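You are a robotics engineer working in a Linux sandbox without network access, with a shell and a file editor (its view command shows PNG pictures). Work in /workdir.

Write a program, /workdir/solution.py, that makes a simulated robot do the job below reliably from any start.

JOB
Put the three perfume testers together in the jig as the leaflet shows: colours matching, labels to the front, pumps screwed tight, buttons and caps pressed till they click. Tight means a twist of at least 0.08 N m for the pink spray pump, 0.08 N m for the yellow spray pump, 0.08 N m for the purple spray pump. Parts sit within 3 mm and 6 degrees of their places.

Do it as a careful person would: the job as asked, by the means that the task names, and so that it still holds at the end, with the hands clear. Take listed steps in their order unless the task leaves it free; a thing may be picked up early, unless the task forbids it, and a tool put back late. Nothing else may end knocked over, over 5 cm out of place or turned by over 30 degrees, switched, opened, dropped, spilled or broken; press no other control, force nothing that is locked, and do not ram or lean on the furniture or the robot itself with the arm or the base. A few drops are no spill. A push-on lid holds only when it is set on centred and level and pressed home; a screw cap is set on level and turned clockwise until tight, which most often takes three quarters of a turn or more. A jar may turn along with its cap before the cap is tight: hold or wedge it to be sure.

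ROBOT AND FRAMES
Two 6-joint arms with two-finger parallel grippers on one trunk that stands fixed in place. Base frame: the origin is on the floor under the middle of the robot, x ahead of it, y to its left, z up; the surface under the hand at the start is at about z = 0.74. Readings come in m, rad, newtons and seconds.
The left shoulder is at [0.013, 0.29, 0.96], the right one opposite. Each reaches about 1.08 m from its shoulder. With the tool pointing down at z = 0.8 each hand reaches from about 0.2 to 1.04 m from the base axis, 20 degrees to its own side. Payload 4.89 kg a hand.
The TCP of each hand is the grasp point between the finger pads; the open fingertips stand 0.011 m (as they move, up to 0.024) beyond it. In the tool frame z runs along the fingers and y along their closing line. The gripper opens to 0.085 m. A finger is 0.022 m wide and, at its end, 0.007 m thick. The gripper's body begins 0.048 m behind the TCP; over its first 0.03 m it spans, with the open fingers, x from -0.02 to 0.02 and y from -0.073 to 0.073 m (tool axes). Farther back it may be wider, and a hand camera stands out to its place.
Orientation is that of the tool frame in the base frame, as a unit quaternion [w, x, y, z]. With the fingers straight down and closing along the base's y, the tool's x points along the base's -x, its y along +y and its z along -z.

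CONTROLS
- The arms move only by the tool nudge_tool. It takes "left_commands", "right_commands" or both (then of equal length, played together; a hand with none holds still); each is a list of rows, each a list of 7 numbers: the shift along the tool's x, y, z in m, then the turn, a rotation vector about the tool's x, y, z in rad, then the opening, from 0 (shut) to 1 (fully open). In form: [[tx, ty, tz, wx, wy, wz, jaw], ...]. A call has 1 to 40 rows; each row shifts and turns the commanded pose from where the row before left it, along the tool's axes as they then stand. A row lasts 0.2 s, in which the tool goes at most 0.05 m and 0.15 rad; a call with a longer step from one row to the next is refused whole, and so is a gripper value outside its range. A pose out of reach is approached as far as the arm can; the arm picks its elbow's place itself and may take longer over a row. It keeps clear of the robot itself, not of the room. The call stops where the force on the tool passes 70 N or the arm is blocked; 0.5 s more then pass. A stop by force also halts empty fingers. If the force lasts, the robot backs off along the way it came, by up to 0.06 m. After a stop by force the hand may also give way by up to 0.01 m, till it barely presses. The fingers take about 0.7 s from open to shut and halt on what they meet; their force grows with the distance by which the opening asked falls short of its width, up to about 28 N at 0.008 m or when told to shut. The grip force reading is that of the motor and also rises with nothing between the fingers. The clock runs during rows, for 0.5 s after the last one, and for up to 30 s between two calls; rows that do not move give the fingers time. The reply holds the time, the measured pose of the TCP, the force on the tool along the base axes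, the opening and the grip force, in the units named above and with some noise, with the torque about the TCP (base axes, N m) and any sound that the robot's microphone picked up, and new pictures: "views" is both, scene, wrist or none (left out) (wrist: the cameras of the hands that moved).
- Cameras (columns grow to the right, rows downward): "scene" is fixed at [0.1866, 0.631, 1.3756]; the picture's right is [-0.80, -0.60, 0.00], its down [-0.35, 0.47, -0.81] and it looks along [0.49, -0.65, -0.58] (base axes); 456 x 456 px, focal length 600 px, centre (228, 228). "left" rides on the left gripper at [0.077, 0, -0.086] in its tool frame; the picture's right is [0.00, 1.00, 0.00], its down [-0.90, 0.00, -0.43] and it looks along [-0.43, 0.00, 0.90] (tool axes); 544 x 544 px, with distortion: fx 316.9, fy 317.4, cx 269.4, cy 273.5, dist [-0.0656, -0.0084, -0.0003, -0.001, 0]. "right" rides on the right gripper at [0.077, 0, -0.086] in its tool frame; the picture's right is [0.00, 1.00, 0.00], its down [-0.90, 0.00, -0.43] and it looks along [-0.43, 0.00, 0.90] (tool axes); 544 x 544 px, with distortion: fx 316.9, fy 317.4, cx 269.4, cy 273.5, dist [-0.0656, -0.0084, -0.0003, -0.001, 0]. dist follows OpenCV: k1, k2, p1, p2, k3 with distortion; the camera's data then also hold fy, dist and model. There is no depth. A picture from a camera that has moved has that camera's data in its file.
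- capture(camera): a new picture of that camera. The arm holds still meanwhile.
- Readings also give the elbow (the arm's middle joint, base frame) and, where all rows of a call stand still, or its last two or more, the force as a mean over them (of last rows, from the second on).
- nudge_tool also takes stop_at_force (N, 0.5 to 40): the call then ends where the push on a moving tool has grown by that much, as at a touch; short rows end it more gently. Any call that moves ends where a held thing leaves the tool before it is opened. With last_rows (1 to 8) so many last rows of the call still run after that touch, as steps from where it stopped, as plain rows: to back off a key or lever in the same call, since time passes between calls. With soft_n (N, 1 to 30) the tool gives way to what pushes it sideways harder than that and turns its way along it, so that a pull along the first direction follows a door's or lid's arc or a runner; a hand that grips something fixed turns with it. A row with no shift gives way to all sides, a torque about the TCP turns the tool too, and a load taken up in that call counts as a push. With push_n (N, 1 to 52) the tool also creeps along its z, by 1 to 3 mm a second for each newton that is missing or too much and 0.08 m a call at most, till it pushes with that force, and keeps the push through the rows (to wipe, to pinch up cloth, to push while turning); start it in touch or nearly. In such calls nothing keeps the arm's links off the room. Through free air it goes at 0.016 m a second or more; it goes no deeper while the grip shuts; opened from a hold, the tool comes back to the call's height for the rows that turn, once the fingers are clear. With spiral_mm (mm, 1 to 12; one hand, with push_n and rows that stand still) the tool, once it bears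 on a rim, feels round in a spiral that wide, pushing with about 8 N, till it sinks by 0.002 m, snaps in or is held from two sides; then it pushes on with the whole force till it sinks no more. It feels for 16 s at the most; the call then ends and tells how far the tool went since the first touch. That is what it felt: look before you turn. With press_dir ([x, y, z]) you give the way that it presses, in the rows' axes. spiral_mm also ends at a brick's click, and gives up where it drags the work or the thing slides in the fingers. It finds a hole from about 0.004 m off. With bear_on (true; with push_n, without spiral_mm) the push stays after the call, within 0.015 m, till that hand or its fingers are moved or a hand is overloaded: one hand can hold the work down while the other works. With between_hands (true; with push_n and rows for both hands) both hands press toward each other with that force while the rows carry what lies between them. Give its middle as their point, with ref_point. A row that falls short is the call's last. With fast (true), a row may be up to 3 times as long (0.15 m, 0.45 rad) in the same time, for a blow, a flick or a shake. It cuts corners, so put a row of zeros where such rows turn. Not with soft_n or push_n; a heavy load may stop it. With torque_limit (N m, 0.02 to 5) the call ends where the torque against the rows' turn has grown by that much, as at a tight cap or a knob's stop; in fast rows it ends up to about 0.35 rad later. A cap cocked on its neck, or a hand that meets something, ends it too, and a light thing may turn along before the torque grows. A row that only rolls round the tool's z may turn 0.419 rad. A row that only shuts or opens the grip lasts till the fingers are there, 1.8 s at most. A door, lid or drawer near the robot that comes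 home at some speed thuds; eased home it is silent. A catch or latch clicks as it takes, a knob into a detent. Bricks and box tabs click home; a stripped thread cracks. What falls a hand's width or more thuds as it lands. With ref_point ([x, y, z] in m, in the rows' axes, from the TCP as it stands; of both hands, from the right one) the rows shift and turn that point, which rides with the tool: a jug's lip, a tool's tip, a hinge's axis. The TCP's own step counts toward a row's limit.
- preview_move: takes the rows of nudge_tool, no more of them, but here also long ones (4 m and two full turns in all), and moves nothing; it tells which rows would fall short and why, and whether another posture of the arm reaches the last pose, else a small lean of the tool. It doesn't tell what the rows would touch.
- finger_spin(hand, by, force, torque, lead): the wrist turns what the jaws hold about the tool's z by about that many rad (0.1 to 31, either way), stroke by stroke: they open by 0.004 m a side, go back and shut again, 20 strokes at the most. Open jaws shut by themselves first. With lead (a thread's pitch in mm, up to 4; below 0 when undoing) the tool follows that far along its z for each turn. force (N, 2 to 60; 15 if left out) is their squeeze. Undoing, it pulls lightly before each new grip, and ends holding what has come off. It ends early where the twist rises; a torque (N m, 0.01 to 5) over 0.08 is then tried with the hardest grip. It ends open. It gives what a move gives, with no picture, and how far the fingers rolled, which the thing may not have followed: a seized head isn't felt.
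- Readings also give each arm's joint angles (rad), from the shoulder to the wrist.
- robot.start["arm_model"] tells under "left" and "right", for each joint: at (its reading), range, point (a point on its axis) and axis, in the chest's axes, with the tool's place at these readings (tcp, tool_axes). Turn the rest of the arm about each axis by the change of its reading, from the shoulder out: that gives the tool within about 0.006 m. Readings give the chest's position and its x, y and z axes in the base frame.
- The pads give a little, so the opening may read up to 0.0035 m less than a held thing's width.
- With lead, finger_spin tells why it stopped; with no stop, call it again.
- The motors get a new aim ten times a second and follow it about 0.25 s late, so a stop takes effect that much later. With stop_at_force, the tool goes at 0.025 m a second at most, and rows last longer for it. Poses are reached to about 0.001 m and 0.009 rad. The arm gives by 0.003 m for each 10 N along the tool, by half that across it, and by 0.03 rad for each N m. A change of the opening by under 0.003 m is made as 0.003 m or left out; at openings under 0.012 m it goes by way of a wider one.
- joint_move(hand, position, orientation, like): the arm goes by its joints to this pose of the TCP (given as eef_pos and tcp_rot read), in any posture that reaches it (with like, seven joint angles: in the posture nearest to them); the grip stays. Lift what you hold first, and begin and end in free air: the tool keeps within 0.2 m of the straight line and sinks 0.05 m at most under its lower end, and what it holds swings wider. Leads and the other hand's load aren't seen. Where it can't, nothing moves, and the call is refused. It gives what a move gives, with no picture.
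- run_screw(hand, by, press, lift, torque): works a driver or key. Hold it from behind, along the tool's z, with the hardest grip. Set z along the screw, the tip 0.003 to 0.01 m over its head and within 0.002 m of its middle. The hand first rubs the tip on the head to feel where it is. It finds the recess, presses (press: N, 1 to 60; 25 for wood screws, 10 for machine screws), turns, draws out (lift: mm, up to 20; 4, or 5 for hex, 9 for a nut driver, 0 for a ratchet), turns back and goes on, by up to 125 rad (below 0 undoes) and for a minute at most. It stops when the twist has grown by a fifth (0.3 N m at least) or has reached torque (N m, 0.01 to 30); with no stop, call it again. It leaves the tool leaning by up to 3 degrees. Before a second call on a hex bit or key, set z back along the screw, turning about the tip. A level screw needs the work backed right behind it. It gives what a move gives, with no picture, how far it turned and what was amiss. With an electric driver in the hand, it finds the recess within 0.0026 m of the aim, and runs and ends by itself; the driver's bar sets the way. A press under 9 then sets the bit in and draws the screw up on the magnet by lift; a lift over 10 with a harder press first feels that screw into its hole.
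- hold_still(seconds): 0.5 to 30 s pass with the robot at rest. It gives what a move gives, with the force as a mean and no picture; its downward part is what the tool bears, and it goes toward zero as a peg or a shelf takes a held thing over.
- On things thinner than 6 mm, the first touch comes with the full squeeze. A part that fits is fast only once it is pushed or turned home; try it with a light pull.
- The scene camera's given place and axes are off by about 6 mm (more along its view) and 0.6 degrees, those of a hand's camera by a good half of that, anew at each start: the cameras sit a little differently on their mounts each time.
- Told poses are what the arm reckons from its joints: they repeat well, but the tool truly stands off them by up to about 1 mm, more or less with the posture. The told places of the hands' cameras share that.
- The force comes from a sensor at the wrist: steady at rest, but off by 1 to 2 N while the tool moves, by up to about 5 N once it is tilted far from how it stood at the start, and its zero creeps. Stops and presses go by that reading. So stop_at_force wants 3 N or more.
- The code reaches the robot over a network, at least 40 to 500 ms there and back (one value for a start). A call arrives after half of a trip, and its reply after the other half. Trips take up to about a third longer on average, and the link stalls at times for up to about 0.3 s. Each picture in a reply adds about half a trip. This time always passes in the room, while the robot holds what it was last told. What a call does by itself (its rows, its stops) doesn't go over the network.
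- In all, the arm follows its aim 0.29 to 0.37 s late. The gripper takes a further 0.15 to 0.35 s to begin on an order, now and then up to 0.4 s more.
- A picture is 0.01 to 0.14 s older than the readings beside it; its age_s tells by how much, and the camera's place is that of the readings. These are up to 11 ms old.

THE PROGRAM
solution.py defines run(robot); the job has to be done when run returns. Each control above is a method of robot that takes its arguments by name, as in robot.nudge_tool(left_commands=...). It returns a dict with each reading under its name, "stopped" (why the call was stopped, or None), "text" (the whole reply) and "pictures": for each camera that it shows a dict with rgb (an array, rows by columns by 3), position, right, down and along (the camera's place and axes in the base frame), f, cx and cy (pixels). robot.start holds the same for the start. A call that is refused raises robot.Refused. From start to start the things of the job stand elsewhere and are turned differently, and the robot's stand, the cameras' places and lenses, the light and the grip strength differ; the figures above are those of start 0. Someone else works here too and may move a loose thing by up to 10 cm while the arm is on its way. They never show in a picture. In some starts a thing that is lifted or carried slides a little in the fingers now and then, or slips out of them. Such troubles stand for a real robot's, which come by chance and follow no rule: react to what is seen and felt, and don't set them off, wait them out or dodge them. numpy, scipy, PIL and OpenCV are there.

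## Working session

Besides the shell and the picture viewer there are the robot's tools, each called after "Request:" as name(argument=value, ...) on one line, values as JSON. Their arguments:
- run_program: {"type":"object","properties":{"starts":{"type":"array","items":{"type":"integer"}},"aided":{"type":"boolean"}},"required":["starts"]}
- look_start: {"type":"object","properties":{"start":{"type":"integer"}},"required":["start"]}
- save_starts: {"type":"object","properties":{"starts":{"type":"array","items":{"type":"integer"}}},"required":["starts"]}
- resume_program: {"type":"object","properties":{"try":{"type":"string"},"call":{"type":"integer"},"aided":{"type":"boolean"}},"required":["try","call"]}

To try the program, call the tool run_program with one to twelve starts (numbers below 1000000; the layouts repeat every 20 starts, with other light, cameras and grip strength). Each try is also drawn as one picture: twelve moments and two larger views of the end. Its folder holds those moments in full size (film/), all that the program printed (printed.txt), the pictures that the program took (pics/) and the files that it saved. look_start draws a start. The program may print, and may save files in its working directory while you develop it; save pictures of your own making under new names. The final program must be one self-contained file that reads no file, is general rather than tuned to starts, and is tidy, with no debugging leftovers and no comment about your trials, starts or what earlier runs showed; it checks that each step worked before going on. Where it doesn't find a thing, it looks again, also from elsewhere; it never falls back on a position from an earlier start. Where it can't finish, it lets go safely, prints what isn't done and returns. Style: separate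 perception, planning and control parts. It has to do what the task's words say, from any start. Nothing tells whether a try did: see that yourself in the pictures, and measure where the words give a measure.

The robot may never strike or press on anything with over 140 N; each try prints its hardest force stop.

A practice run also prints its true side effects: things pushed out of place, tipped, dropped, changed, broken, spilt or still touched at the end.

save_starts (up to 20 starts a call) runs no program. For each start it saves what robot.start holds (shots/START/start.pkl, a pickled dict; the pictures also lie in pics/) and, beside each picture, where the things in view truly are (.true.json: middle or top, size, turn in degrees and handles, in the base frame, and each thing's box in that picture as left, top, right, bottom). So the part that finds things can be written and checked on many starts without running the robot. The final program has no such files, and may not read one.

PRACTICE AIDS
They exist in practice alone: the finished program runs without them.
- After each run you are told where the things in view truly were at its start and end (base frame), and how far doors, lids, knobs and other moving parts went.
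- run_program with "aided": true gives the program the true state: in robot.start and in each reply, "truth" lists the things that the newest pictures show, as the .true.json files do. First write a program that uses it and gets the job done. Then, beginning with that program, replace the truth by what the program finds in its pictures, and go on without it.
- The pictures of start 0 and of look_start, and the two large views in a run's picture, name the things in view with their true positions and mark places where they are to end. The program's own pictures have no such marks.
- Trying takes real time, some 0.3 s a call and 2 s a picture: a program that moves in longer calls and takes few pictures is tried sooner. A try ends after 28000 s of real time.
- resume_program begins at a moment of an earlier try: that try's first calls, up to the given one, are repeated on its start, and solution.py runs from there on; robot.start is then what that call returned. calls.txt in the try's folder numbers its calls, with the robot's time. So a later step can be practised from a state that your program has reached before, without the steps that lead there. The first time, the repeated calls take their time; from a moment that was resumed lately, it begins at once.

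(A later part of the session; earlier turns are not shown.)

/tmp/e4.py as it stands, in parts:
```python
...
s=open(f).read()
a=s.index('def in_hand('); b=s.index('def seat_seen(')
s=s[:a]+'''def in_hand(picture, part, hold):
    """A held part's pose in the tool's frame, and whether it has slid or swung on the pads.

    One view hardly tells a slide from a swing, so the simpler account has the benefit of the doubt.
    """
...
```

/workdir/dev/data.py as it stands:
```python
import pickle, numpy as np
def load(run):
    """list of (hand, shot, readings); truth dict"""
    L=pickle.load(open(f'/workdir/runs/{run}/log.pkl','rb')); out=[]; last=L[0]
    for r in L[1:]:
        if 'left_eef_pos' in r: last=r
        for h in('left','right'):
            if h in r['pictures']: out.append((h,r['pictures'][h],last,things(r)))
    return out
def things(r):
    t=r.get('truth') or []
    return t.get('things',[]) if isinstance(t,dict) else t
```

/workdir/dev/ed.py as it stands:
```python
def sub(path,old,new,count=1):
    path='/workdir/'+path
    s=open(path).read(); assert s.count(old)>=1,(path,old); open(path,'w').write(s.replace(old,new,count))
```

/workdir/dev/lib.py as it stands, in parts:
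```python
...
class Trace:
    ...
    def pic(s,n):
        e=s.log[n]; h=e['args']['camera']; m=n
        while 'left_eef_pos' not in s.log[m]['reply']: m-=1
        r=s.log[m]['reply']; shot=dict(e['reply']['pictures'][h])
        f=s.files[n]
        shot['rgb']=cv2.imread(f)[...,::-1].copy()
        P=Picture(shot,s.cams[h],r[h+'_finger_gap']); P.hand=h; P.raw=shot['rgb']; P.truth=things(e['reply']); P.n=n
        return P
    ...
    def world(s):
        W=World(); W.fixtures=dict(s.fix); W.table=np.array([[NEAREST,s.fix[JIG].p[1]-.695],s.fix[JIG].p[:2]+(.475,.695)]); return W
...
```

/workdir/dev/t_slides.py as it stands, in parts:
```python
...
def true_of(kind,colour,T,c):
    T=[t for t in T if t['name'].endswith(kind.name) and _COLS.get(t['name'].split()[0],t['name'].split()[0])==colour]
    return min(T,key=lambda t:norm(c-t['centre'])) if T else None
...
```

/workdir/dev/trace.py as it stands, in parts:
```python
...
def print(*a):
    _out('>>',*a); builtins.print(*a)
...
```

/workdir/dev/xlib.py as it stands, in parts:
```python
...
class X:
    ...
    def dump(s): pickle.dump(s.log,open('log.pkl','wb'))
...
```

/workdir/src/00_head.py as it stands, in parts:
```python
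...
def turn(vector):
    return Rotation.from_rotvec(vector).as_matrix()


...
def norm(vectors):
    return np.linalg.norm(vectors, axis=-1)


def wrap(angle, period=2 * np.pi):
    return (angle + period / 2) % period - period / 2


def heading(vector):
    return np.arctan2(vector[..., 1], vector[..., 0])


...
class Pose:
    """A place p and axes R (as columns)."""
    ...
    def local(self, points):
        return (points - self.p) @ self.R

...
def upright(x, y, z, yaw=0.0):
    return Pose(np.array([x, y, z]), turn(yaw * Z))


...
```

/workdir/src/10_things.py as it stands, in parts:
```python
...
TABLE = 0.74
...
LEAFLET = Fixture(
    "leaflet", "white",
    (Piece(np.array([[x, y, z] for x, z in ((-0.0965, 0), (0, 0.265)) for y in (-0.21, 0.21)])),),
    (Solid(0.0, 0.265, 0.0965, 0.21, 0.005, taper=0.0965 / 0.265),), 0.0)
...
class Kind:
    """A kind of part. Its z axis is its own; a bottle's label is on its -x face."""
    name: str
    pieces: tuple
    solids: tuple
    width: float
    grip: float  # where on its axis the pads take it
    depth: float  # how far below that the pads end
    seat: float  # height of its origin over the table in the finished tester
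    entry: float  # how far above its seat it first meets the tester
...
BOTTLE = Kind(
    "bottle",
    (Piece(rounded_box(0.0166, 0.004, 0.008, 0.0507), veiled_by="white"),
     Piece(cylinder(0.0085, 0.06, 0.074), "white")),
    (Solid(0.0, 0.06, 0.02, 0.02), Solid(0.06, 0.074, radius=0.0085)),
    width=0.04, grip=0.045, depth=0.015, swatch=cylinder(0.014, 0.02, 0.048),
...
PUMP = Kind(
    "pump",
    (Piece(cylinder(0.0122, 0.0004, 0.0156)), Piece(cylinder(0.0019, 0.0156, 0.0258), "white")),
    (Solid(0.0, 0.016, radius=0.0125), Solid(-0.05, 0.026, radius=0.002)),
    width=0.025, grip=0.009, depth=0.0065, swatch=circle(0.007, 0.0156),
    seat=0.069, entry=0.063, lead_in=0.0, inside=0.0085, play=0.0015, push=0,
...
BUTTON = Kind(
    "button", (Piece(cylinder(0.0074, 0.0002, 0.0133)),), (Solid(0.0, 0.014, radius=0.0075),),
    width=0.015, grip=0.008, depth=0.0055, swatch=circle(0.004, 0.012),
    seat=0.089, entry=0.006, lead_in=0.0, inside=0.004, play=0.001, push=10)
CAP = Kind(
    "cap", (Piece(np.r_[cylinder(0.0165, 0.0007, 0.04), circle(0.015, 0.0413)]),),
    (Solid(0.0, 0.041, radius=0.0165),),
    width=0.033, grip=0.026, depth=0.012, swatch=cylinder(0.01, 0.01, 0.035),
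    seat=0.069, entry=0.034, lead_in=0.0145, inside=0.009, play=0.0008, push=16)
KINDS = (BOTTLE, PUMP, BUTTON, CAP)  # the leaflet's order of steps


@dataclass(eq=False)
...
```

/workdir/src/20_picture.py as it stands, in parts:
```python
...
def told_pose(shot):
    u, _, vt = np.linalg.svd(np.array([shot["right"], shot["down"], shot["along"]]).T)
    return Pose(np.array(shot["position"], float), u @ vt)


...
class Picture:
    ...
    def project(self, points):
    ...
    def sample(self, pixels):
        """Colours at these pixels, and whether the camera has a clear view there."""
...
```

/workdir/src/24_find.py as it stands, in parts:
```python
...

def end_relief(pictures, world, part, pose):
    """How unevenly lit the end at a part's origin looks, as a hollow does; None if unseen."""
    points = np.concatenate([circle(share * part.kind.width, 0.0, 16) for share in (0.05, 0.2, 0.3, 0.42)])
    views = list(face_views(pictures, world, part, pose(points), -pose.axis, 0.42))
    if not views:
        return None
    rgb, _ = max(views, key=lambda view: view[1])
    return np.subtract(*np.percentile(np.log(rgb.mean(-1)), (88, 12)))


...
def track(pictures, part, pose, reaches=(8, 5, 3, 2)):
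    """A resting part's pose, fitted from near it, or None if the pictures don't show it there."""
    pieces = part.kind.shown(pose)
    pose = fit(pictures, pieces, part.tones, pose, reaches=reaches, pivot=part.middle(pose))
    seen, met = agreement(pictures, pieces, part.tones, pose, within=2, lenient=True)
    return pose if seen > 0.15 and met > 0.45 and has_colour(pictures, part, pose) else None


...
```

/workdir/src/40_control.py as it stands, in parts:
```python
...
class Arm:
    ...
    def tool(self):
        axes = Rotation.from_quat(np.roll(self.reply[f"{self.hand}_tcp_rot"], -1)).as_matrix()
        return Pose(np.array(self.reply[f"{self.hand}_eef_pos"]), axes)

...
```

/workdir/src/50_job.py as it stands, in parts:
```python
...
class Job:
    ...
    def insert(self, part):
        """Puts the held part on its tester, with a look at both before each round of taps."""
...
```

View /workdir/runs/018_start65/film.png

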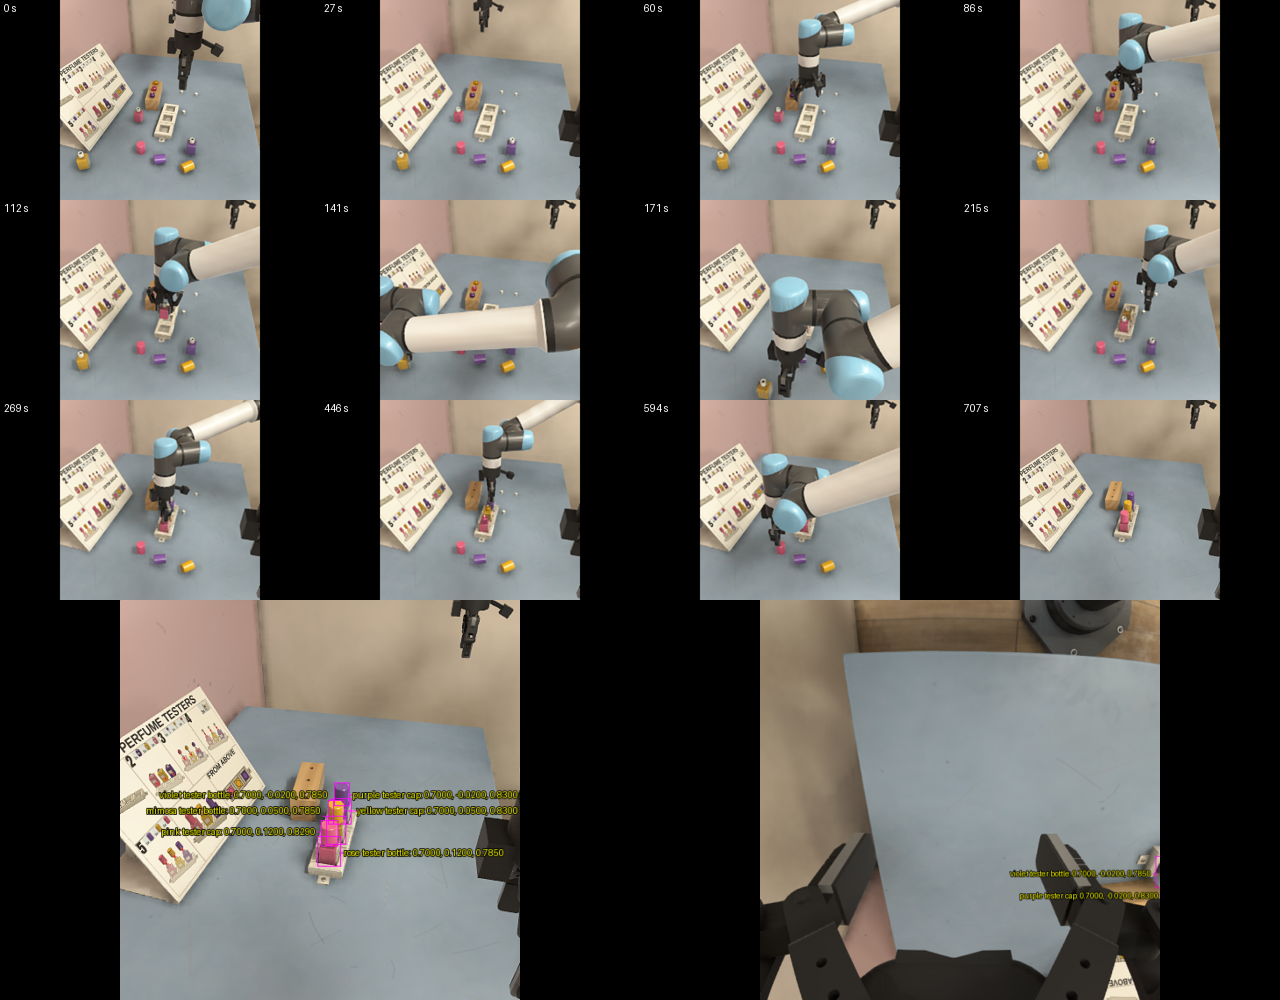

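```bash
cd /workdir && grep -E 'yellow cap' runs/018_start66/out.txt | cut -c1-150 | awk '/touch/{printf "%s ", $6; next}{print}'; echo; grep -E 'pink cap' runs/018_start52/out.txt | tail -18 | cut -c1-150 | awk '/touch/{printf "%s ", $6; next}{print}'; cat dev/t_aim.py
```

```text
[316 649s] relief yellow cap [np.float64(0.15420723676681514), np.float64(0.6787499856948851)]
[316 649s] grasp yellow cap left [ 0.4979  0.311   0.7685 -1.4733  0.79  ] 0.053 True
[319 658s] hover yellow cap err [ 0.8 -0.1  0.5] tilt 90/90 dyaw -180
[321 660s] hover yellow cap err [ 0.6 -0.5  0.5] tilt 90/90 dyaw -179
[325 666s] last yellow cap err [ 0.6 -0.7  0.5] tilt 90/90 dyaw -180
[327 668s] shut yellow cap [[16.8 -0.  33.1] -44.7 err [-0.2 -0.2 -0.5] tilt 90/90 dyaw 87]
[329 671s] held yellow cap [[16.8 -0.  33.1] -44.7 err [-0.2 -1.3 -0.5] tilt 90/90 dyaw 56] False
[332 677s] held yellow cap [[16.8 -0.5 33.1] -44.7 err [-2.4 -0.6 -0.3] tilt 0/5] False
[332 677s] sight yellow cap [-0.0004 -0.0001  0.    ]
0.0176 0.019 0.0172 0.0174 0.0187 [348 699s] held yellow cap [[16.8 -0.4 33.1] -44.7 err [-2.1 -1.   0. ] tilt 0/5] False
[348 699s] sight yellow cap [-0.0003 -0.0001  0.    ]
0.0176 0.0184 0.0167 0.0188 0.0172 [362 718s] held yellow cap [[16.8 -0.6 33.1] -44.7 err [-3.  -1.2 -0.3] tilt 0/5] False
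[362 718s] sight yellow cap [-0.0002  0.0001  0.    ]
0.0174 0.0175 0.0174 0.019 0.0165 0.0173 0.0181 0.0024 [380 747s] push yellow cap 0.0023 False
[381 748s] push yellow cap 0.0003 True
[384 752s] done yellow cap err [-0.3  0.  -0.5] tilt 0/0

[357 745s] shut pink cap [[16.3 -0.1 33.6] -44.6 err [ 0.2 -0.9  0.5] tilt 90/90 dyaw 90]
[359 747s] held pink cap [[16.3 -0.1 33.6] -44.6 err [ 0.9 -1.1  0.5] tilt 90/90 dyaw 90] False
[362 753s] held pink cap [[16.3  0.3 33.6] -44.6 err [-1.5 -0.4  0.2] tilt 0/0] False
[362 753s] sight pink cap [-0.0002 -0.      0.    ]
0.0152 0.0155 0.0154 0.0153 0.0154 [375 772s] held pink cap [[16.3  0.2 33.6] -44.6 err [-1.6 -0.  -0.6] tilt 0/0] False
[375 772s] sight pink cap [ 0.0002 -0.0003  0.    ]
0.015 0.0159 0.015 0.0151 0.0016 [388 793s] push pink cap 0.0003 True
[391 798s] done pink cap err [ 0.  -0.9 -0.5] tilt 0/0
exec(open('dev/lib.py').read())
import re
NAME={'pink':'rose','yellow':'mimosa','purple':'violet'}
rows=[]
for run in sorted(os.path.basename(d) for pre in sys.argv[2:] for d in glob.glob(f'runs/{pre}_start*')):
    try: T=Trace(run)
    except Exception as e: continue
    J=T.fix[JIG]; true=np.round(J.p/0.05)*0.05
    L=open(f'runs/{run}/out.txt').read().split('\n'); seen=set()
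    for i,l in enumerate(L):
        m=re.match(r'\[(\d+) \d+s\] sight (\w+) (\w+) \[(.*)\]',l)
        if not m or m[3]!=sys.argv[1] or (m[2]) in seen: continue
        seen.add(m[2]); n=int(m[1]); sh=np.array(m[4].split(),float)
        m2=[re.match(r'\[(\d+) \d+s\] touch \w+ \w+ (\S+)',k) for k in L[i+1:i+4]]; m2=[k for k in m2 if k]
        if not m2: continue
        nt=int(m2[0][1]); hgt=float(m2[0][2])
        h=T.log[n]['args']['camera']; TT=things(T.log[n]['reply'])
        nm=(NAME[m[2]]+' tester bottle') if m[3]=='bottle' else m[2]+' tester cap'
        t=[t for t in TT if t['name']==nm]
        if not t: continue
        c=np.array(t[0]['centre']); k=n
        while 'left_eef_pos' not in T.log[k]['reply']: k-=1
        p0=np.array(T.log[k]['reply'][h+'_eef_pos']); p1=np.array(T.log[nt-1]['reply'][h+'_eef_pos']); p2=np.array(T.log[nt]['reply'][h+'_eef_pos'])
        R=q2R(T.log[nt]['reply'][h+'_tcp_rot'])
        seat=true+[0,(1-COLOURS.index(m[2]))*0.07,0]
        if m[3]=='cap':
            b=[t for t in TT if t['name']==NAME[m[2]]+' tester bottle']
            if not b: continue
            seat=np.array(b[0]['centre'])
        e1=(c+p1-p0-seat)[:2]*1000; e2=(c+p2-p0-seat)[:2]*1000
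        yaw=heading(R[:,1])-np.pi/2; Rz=turn(yaw*Z)[:2,:2]
        rows.append((*(e1@Rz),*((e1-sh[:2]*1000)@Rz),*(e2@Rz),hgt*1000))
        print(run,m[2][:4],h[0],'yaw',round(np.degrees(yaw)),'pitch',round(np.degrees(np.arctan2(R[2,0],-R[2,2]))),'tilt',t[0]['tilt'],'err(ahead,aside)',(e1@Rz).round(1),'at touch',(e2@Rz).round(1),'nosight',((e1-sh[:2]*1000)@Rz).round(1),'h',round(hgt*1000,1),'<<<' if hgt>0.008 else '')
r=np.array(rows); print(len(r),'rms with',np.sqrt((r[:,:2]**2).mean(0)),'mean',r[:,:2].mean(0),'without',np.sqrt((r[:,2:4]**2).mean(0)),r[:,2:4].mean(0),'touch',np.sqrt((r[:,4:6]**2).mean(0)))
for k,nm in enumerate(('ahead','aside')):
    sh=r[:,k]-r[:,2+k]; ok=abs(r[:,2+k])<1.55
    print(nm,'best share',-(sh*r[:,2+k])[ok].sum()/(sh*sh)[ok].sum(),'rms shift',sh.std())
```

```bash
cd /workdir && cat dev/t_leaflet.py | head -30; python3 - <<'EOF'
import cv2
im=cv2.imread('/workdir/start0/pics/000_scene.png'); cv2.imwrite('/tmp/b.png',cv2.resize(im,None,fx=2.5,fy=2.5,interpolation=cv2.INTER_CUBIC))
EOF
cat > /tmp/v6.py <<'EOF'
exec(open('dev/lib.py').read())
best=[]
for run in ('018_start58','018_start54','018_start57'):
    T=Trace(run); Lf=T.fix[LEAFLET]
    u,v=np.meshgrid(np.linspace(0.21,-0.21,1260),np.linspace(1,0,846))
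    pts=Lf(np.stack([-0.0965*(1-v),u,0.265*v],-1))
    out=np.zeros(u.shape+(3,)); q=np.zeros(u.shape)
    for n in T.shots[:40]:
        P=T.pic(n); px=P.project(pts); _,clear=P.sample(px); loc=P.eye.local(pts)
        nrm=Lf.R@np.array([-0.265,0,0.0965])/0.282; s=P.eye.p-pts; w=clear*(loc[...,2]>.05)*(s@nrm)/norm(s)**2.0*(norm(loc[...,:2])<1.1*loc[...,2])
        im=cv2.remap(P.raw,px.astype(np.float32),None,cv2.INTER_CUBIC); m=w>q; out[m]=im[m]; q[m]=w[m]
    best.append(out[...,::-1])
cv2.imwrite('/tmp/a.png',best[0])
EOF
python3 /tmp/v6.py
```

```text
exec(open('dev/lib.py').read())
runs={}
for d in sorted(glob.glob('runs/01[2456]_start*')): runs[int(d.split('start')[1])%20]=os.path.basename(d)
ims=[]
for k in sorted(runs):
    T=Trace(runs[k]); L=T.fix[LEAFLET]
    v,u=np.mgrid[0:1:170j,0:1:252j]; pts=L(np.stack([-0.0965*v,0.21-0.42*u,0.265*(1-v)],-1))
    j=json.load(open(f'runs/{runs[k]}/pics/000_scene.json')) if 'json' in dir() else __import__('json').load(open(f'runs/{runs[k]}/pics/000_scene.json'))
    im=cv2.imread(f'runs/{runs[k]}/pics/000_scene.png'); loc=(pts-j['position'])@np.array([j['right'],j['down'],j['along']]).T
    px=(loc[...,:2]/loc[...,2:]*j['f']+[j['cx'],j['cy']]).astype(np.float32); o=cv2.remap(im,px,None,cv2.INTER_CUBIC)
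    cv2.putText(o,str(k),(3,14),0,.5,(0,0,255)); ims.append(o)
cv2.imwrite('v/a.png',np.vstack([np.hstack(ims[i:i+5]) for i in range(0,20,5)]))[ WARN:0@18.062] global loadsave.cpp:1063 imwrite_ Unsupported depth image for selected encoder is fallbacked to CV_8U.
```

View /tmp/a.png

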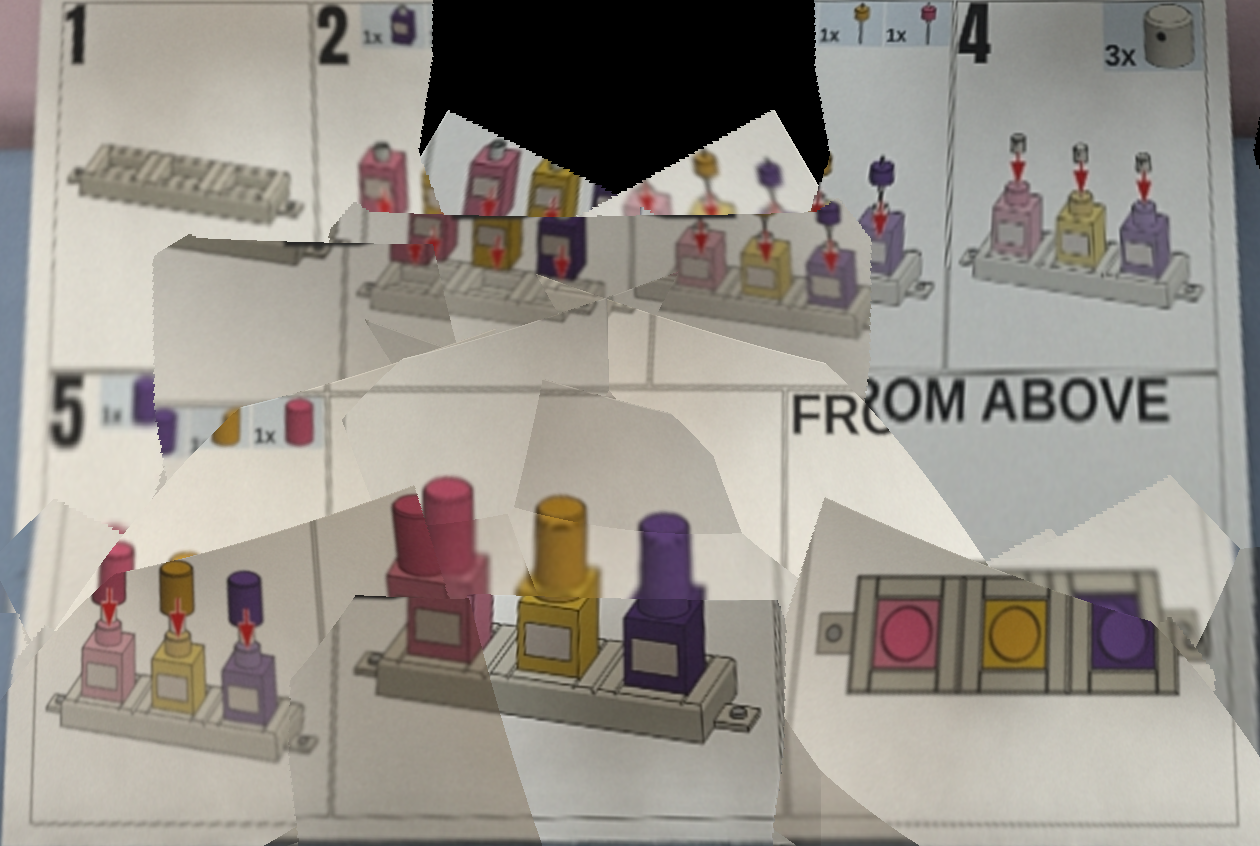

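```bash
cd /workdir && ls shots | head -3; f=$(ls shots/*/pics/*scene*.true.json shots/*/*scene*.true.json 2>/dev/null | head -1); echo $f; python3 - "$f" <<'EOF'
import json,sys
d=json.load(open(sys.argv[1]))
if isinstance(d,dict):
    for k,v in d.items():
        print(k, v if not isinstance(v,list) else len(v))
    T=d.get('things')
else: T=d
for t in T[:1]+[t for t in T if 'button' in t['name']][:1]+T[-3:]: print(t)
EOF
python3 - <<'EOF'
import pickle
d=pickle.load(open('/workdir/runs/018_start65/trace.pkl','rb'))
r=[e for e in d['log'] if e['call']=='capture'][-1]['reply']
print(r.keys()); t=r['truth']; print(type(t)); print({k:(v if k!='things' else len(v)) for k,v in t.items()} if isinstance(t,dict) else t[:2])
for e in d['log']:
    if 'snap' in e['reply']['text'] or 'click' in e['reply']['text']: print(e['reply']['text'][-260:]); break
EOF
```

```text
0
1
10
shots/0/pics/000_scene.true.json
time_s 0.0
things 13
{'name': 'rose tester bottle', 'centre': [0.569, 0.193, 0.777], 'size': [0.04, 0.04, 0.074], 'yaw': -105.0, 'tilt': 0, 'foot_top_z': [0.74, 0.814], 'box': [170, 307, 210, 365]}
{'name': 'spray button', 'centre': [0.538, -0.098, 0.747], 'size': [0.015, 0.015, 0.014], 'yaw': -96.0, 'tilt': 0, 'foot_top_z': [0.74, 0.754], 'box': [309, 248, 318, 259]}
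{'name': 'spray button', 'centre': [0.513, -0.271, 0.747], 'size': [0.015, 0.015, 0.014], 'yaw': -86.0, 'tilt': 0, 'foot_top_z': [0.74, 0.754], 'box': [367, 207, 376, 218]}
{'name': 'purple tester cap', 'centre': [0.643, 0.222, 0.756], 'size': [0.033, 0.033, 0.041], 'yaw': -71.0, 'tilt': 90, 'foot_top_z': [0.74, 0.773], 'box': [120, 313, 154, 350]}
{'name': 'pump block', 'centre': [0.789, -0.273, 0.771], 'size': [0.174, 0.06, 0.062], 'yaw': -82.0, 'tilt': 0, 'foot_top_z': [0.74, 0.802], 'box': [217, 124, 282, 193]}
dict_keys(['stopped', 'text', 'taken', 'truth', 'pictures'])
<class 'list'>
[{'name': 'rose tester bottle', 'centre': [0.7, 0.12, 0.785], 'size': [0.04, 0.04, 0.074], 'yaw': -90.0, 'tilt': 0, 'foot_top_z': [0.748, 0.822]}, {'name': 'mimosa tester bottle', 'centre': [0.7, 0.05, 0.785], 'size': [0.04, 0.04, 0.074], 'yaw': -89.0, 'tilt': 0, 'foot_top_z': [0.748, 0.822]}]
0.0002, 0.9601]
chest axes: [[1.0, 0.0, -0.0001], [0.0, 1.0, 0.0], [0.0001, 0.0, 1.0]]
heard: snap
stopped in row 2 (right hand): the force on the tool changed by as much as was asked; the commanded pose now lies on the row's line, as far along as the tool got
```

```bash
cd /workdir && cat > dev/t_noz.py <<'EOF'
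exec(open('dev/lib.py').read())
from t_slides import true_of, mid
ims=[]
for run in ['018_start%d'%k for k in (52,53,54,55,56,57,58,59,63,65,66,70)]:
    T=Trace(run)
    for nt in T.notes:
        if nt[1]!='held' or nt[2]!='button' or nt[3]!='yellow': continue
        P=T.pic(nt[0]); pose=P.tool@Pose(*nt[5][0]); t=true_of(BUTTON,'white',P.truth,pose.p)
        if t is None: continue
        pose=Pose(pose.p,pose.R@turn((np.radians(t['yaw']+90)-pose.yaw)*Z))
        z,a=np.mgrid[0.014:0:57j,-np.pi:np.pi:181j]
        pts=pose(np.stack([-0.0075*np.cos(a),-0.0075*np.sin(a),z],-1))
        rgb,clear=P.sample(P.project(pts)); s=P.eye.p-pts; nrm=(pts-pose(z[...,None]*Z))/0.0075
        ok=clear&((s*nrm).sum(-1)/norm(s)>0.1)
        im=(np.clip(rgb*110,0,255)*ok[...,None]).astype(np.uint8)[...,::-1]; im=cv2.resize(im,None,fx=2,fy=2)
        im[:6,180]=(0,0,255); cv2.putText(im,run[9:],(3,14),0,.5,(255,255,255)); ims.append(im)
while len(ims)%4: ims.append(ims[0]*0)
cv2.imwrite('/tmp/a.png',np.vstack([np.hstack(ims[i:i+4]) for i in range(0,len(ims),4)]))
EOF
python3 dev/t_noz.py
```

```text
(no output)
```

View /tmp/a.png

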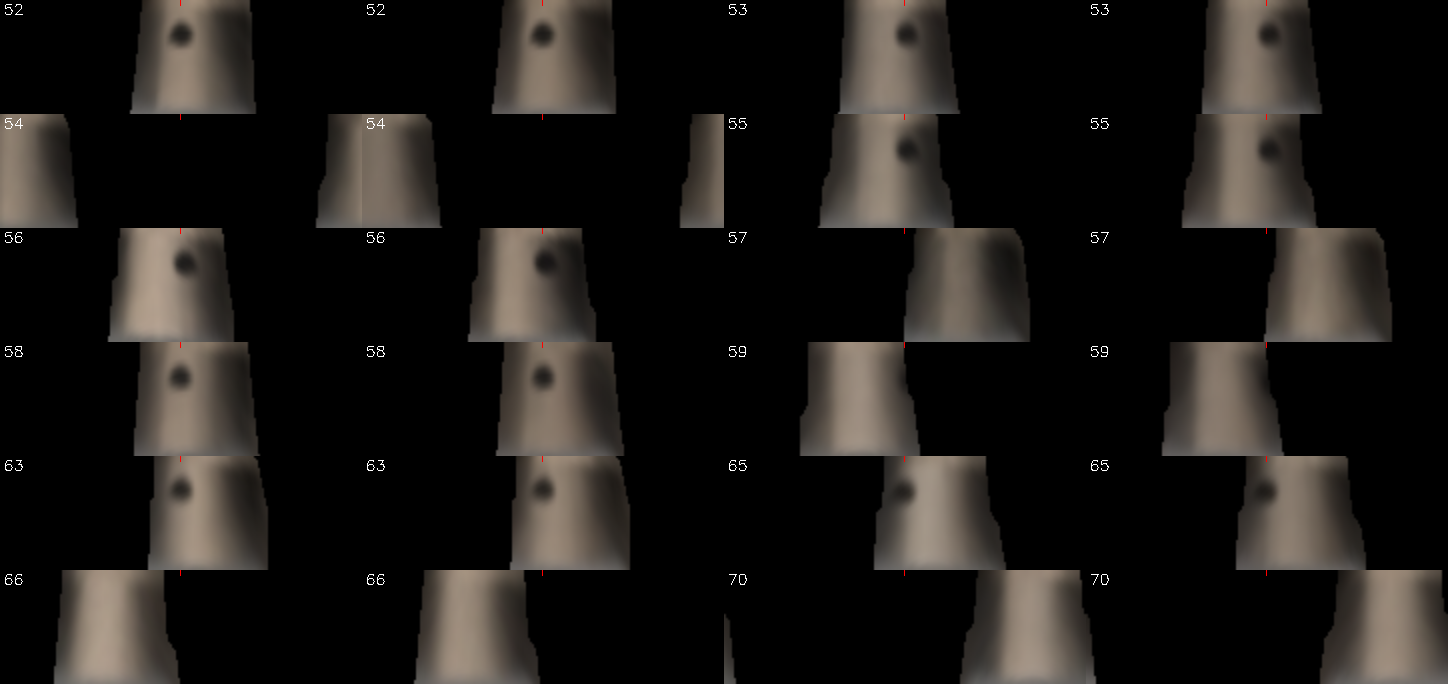

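```bash
cd /workdir && cat > dev/t_noz2.py <<'EOF'
exec(open('dev/lib.py').read())
from t_slides import true_of, mid
import collections
def nozzle(picture,pose):
    angles=heading(pose.local(picture.eye.p))+np.radians(np.arange(-64,65,2))
    ring=BUTTON.width/2*np.c_[np.cos(angles),np.sin(angles),0*angles]
    rgb,clear=picture.sample(picture.project(pose(ring+np.array([0.0062,0.0097,0.0127])[:,None,None]*Z)))
    below,level,above=np.log(rgb.mean(-1))
    dark=(np.minimum(below,above)-level)*clear.all(0)
    w=np.maximum(dark-dark.max()/2,0)+1e-9
    return dark.max(),angles@w/w.sum()-np.pi,angles[32]-np.pi,np.degrees(np.sqrt((angles-angles@w/w.sum())**2@w/w.sum()))
R=[]
for run in sorted(os.path.basename(d) for d in glob.glob('runs/01[78]_*')):
    T=Trace(run); W=T.world(); part=W.parts[6]
    held={nt[0]:nt for nt in T.notes if nt[1]=='held' and nt[2]=='button'}
    for n in T.shots:
        if n<30: continue
        e=T.log[n]; eye=told_pose(e['reply']['pictures'][e['args']['camera']]).p; P=None
        for t in things(e['reply']):
            if t['name']!='spray button' or t['tilt']>3: continue
            c=np.array(t['centre']); d=norm(eye-c); 
            if d>.36: continue
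            if n in held and d<.16:
                P=P or T.pic(n); pose=P.tool@Pose(*held[n][5][0]); tag='held'
            elif c[2]<.748:
                P=P or T.pic(n); pose=track([P],part,upright(c[0],c[1],TABLE)); tag='%.2f'%(round(d/.06)*.06)
                if pose is None: continue
            else: continue
            sl=np.arccos((eye-c)[2]/d)
            if sl<.35 or sl>1.05: continue
            k,a,facing,spread=nozzle(P,pose); true=np.radians(t['yaw']+90)-pose.yaw
            R.append((tag,'steep' if sl<.6 else 'slant',k,np.degrees(wrap(a-true)),abs(np.degrees(wrap(true-facing))),spread,run,n))
pickle.dump(R,open('/tmp/noz.pkl','wb'))
for key in sorted({r[:2] for r in R}):
    r=np.array([q[2:6] for q in R if q[:2]==key]); o=[]
    for lo,hi in((0,30),(30,50),(50,70),(75,181)):
        m=r[(r[:,2]>=lo)&(r[:,2]<hi)]
        if len(m): o.append(f"{lo}: n{len(m)} k {m[:,0].min():.2f}/{np.median(m[:,0]):.2f}/{m[:,0].max():.2f}"+(f" e {np.median(abs(m[:,1])):.1f}/{abs(m[:,1]).max():.0f}" if lo<70 else ''))
    print(key,' | '.join(o))
EOF
python3 dev/t_noz2.py
```

```text
('0.12', 'slant') 0: n78 k 0.46/1.01/1.21 e 1.2/17 | 30: n16 k 0.34/0.75/1.02 e 3.2/6 | 50: n17 k -0.00/0.24/0.75 e 4.6/128 | 75: n37 k -0.04/0.04/0.24
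('0.12', 'steep') 30: n2 k 0.80/0.82/0.83 e 2.5/3 | 50: n4 k 0.01/0.02/0.07 e 30.2/78 | 75: n4 k -0.03/-0.02/0.03
('0.18', 'slant') 0: n15 k 0.00/0.81/1.23 e 0.2/3 | 30: n5 k 0.65/0.73/1.23 e 2.7/3 | 50: n5 k 0.32/0.46/0.92 e 2.4/3 | 75: n18 k -0.07/-0.01/0.04
('0.18', 'steep') 0: n82 k 0.24/0.55/0.89 e 0.7/3 | 30: n33 k 0.13/0.38/0.70 e 0.9/3 | 50: n33 k 0.02/0.18/0.31 e 2.0/15 | 75: n80 k -0.09/0.00/0.07
('0.24', 'slant') 0: n32 k -0.00/0.86/1.26 e 0.8/6 | 30: n8 k 0.00/0.52/0.61 e 3.1/43 | 50: n31 k -0.00/0.20/0.66 e 2.4/79 | 75: n62 k -0.08/0.00/0.12
('0.24', 'steep') 0: n32 k 0.08/0.40/0.73 e 1.3/5 | 30: n24 k -0.00/0.22/0.57 e 1.5/36 | 50: n19 k 0.02/0.11/0.37 e 1.7/108 | 75: n156 k -0.07/-0.01/0.08
('0.30', 'slant') 0: n30 k 0.19/0.57/1.04 e 1.2/4 | 30: n32 k 0.00/0.51/1.07 e 1.8/41 | 50: n51 k -0.00/0.21/0.57 e 2.1/70 | 75: n189 k -0.07/-0.00/0.40
('0.30', 'steep') 0: n10 k -0.00/0.32/0.64 e 1.6/22 | 30: n9 k 0.02/0.21/0.54 e 1.9/4 | 50: n26 k -0.01/0.11/0.33 e 1.5/69 | 75: n70 k -0.08/-0.01/0.06
('0.36', 'slant') 0: n5 k 0.16/0.45/0.82 e 0.9/2 | 30: n11 k 0.01/0.28/0.59 e 3.2/63 | 50: n4 k 0.03/0.08/0.12 e 4.1/8 | 75: n63 k -0.07/-0.01/0.08
('0.36', 'steep') 0: n10 k 0.07/0.22/0.42 e 0.7/3 | 30: n3 k 0.25/0.34/0.43 e 0.2/1 | 50: n8 k 0.01/0.11/0.19 e 2.2/92 | 75: n24 k -0.07/-0.02/0.10
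('held', 'slant') 0: n78 k -0.00/1.22/1.45 e 0.7/15 | 30: n14 k 0.33/0.69/1.13 e 1.9/62 | 50: n19 k 0.00/0.15/0.39 e 92.8/123 | 75: n30 k -0.00/0.22/0.46
```

```bash
cd /workdir && cat > /tmp/e5.py <<'EOF'
import sys; sys.path.insert(0,'dev')
from ed import sub
f='src/24_find.py'
sub(f,'''def end_relief(''','''def turned_to_nozzle(picture, pose, sweep):
    """A button's pose with its nozzle on the -x side; None if that isn't within a sweep of the view."""
    angles = heading(pose.local(picture.eye.p)) + np.linspace(-sweep, sweep, 61)
    ring = BUTTON.width / 2 * np.c_[np.cos(angles), np.sin(angles), 0 * angles]
    heights = NOZZLE_HEIGHT + np.array([-0.0035, 0.0, 0.003])
    rgb, clear = picture.sample(picture.project(pose(ring + heights[:, None, None] * Z)))
    below, level, above = np.log(rgb.mean(-1))
    dark = (np.minimum(below, above) - level) * clear.all(0)
    if dark.max() < 0.3 or max(dark[[0, -1]]) > 0.8 * dark.max():
        return None
    spot = np.maximum(dark - dark.max() / 2, 0) * (abs(angles - angles[dark.argmax()]) < 0.3)
    return Pose(pose.p, pose.R @ turn((np.average(angles, weights=spot) - np.pi) * Z))


def end_relief(''')
sub('src/10_things.py','''KINDS = (BOTTLE, PUMP, BUTTON, CAP)  # the leaflet's order of steps
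''','''KINDS = (BOTTLE, PUMP, BUTTON, CAP)  # the leaflet's order of steps
NOZZLE_HEIGHT = 0.0097  # on a button
''')
sub('src/10_things.py',"""Its z axis is its own; a bottle's label is on its -x face.""","""Its z axis is its own; a label or a nozzle is on its -x side.""")
sub('dev/t_noz2.py',"""            k,a,facing,spread=nozzle(P,pose); true=np.radians(t['yaw']+90)-pose.yaw
            R.append((tag,'steep' if sl<.6 else 'slant',k,np.degrees(wrap(a-true)),abs(np.degrees(wrap(true-facing))),spread,run,n))""",
"""            q=turned_to_nozzle(P,pose,0.7 if tag=='held' else 1.15); true=np.radians(t['yaw']+90)
            R.append((tag,'steep' if sl<.6 else 'slant',q is not None,np.degrees(wrap(q.yaw-true)) if q else 0,abs(np.degrees(wrap(true-heading(c-eye)))),0,run,n))""")
sub('dev/t_noz2.py',"""f"{lo}: n{len(m)} k {m[:,0].min():.2f}/{np.median(m[:,0]):.2f}/{m[:,0].max():.2f}"+(f" e {np.median(abs(m[:,1])):.1f}/{abs(m[:,1]).max():.0f}" if lo<70 else '')""","""f"{lo}: {m[:,0].sum():.0f}/{len(m)} e {np.sort(abs(m[:,1]))[-3:].round(1)}" """)
EOF
python3 /tmp/e5.py; python3 dev/t_noz2.py
```

```text
('0.12', 'slant') 0: 78/78 e [ 5.7  6.1 17. ] | 30: 15/15 e [4.2 4.5 6.3] | 50: 7/18 e [3.7 4.  4.8] | 75: 0/36 e [0. 0. 0.]
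('0.12', 'steep') 30: 2/2 e [2.2 2.8] | 50: 0/4 e [0. 0. 0.] | 75: 0/4 e [0. 0. 0.]
('0.18', 'slant') 0: 14/15 e [0.6 2.9 3.1] | 30: 2/2 e [2.4 2.8] | 50: 6/8 e [2.3 2.7 3. ] | 75: 0/18 e [0. 0. 0.]
('0.18', 'steep') 0: 79/83 e [2.5 2.8 3.1] | 30: 21/30 e [2.5 2.6 2.8] | 50: 1/35 e [0.  0.  0.7] | 75: 0/79 e [0. 0. 0.]
('0.24', 'slant') 0: 27/29 e [1.8 1.8 1.9] | 30: 9/11 e [2.4 3.1 3.2] | 50: 3/31 e [2.3 3.3 3.5] | 75: 0/62 e [0. 0. 0.]
('0.24', 'steep') 0: 19/33 e [2.3 3.3 3.7] | 30: 9/21 e [2.6 3.  3.9] | 50: 2/20 e [0.  0.5 0.6] | 75: 0/158 e [0. 0. 0.]
('0.30', 'slant') 0: 25/28 e [2.7 2.8 3.9] | 30: 28/35 e [3.9 5.3 7.2] | 50: 7/47 e [3.  3.2 5.3] | 75: 1/189 e [ 0.   0.  74.8]
('0.30', 'steep') 0: 6/10 e [2.4 2.6 2.8] | 30: 2/9 e [0.  1.8 2.8] | 50: 2/25 e [0.  0.8 1.4] | 75: 0/70 e [0. 0. 0.]
('0.36', 'slant') 0: 3/5 e [0.1 0.5 1.6] | 30: 5/11 e [2.1 3.2 4.2] | 50: 0/4 e [0. 0. 0.] | 75: 0/63 e [0. 0. 0.]
('0.36', 'steep') 0: 3/10 e [0.7 1.3 2.4] | 30: 2/3 e [0.  0.1 1. ] | 50: 0/8 e [0. 0. 0.] | 75: 0/24 e [0. 0. 0.]
('held', 'slant') 0: 77/78 e [3.2 3.5 3.9] | 30: 2/17 e [0.  0.1 0.4] | 50: 0/12 e [0. 0. 0.] | 75: 0/32 e [0. 0. 0.]
```

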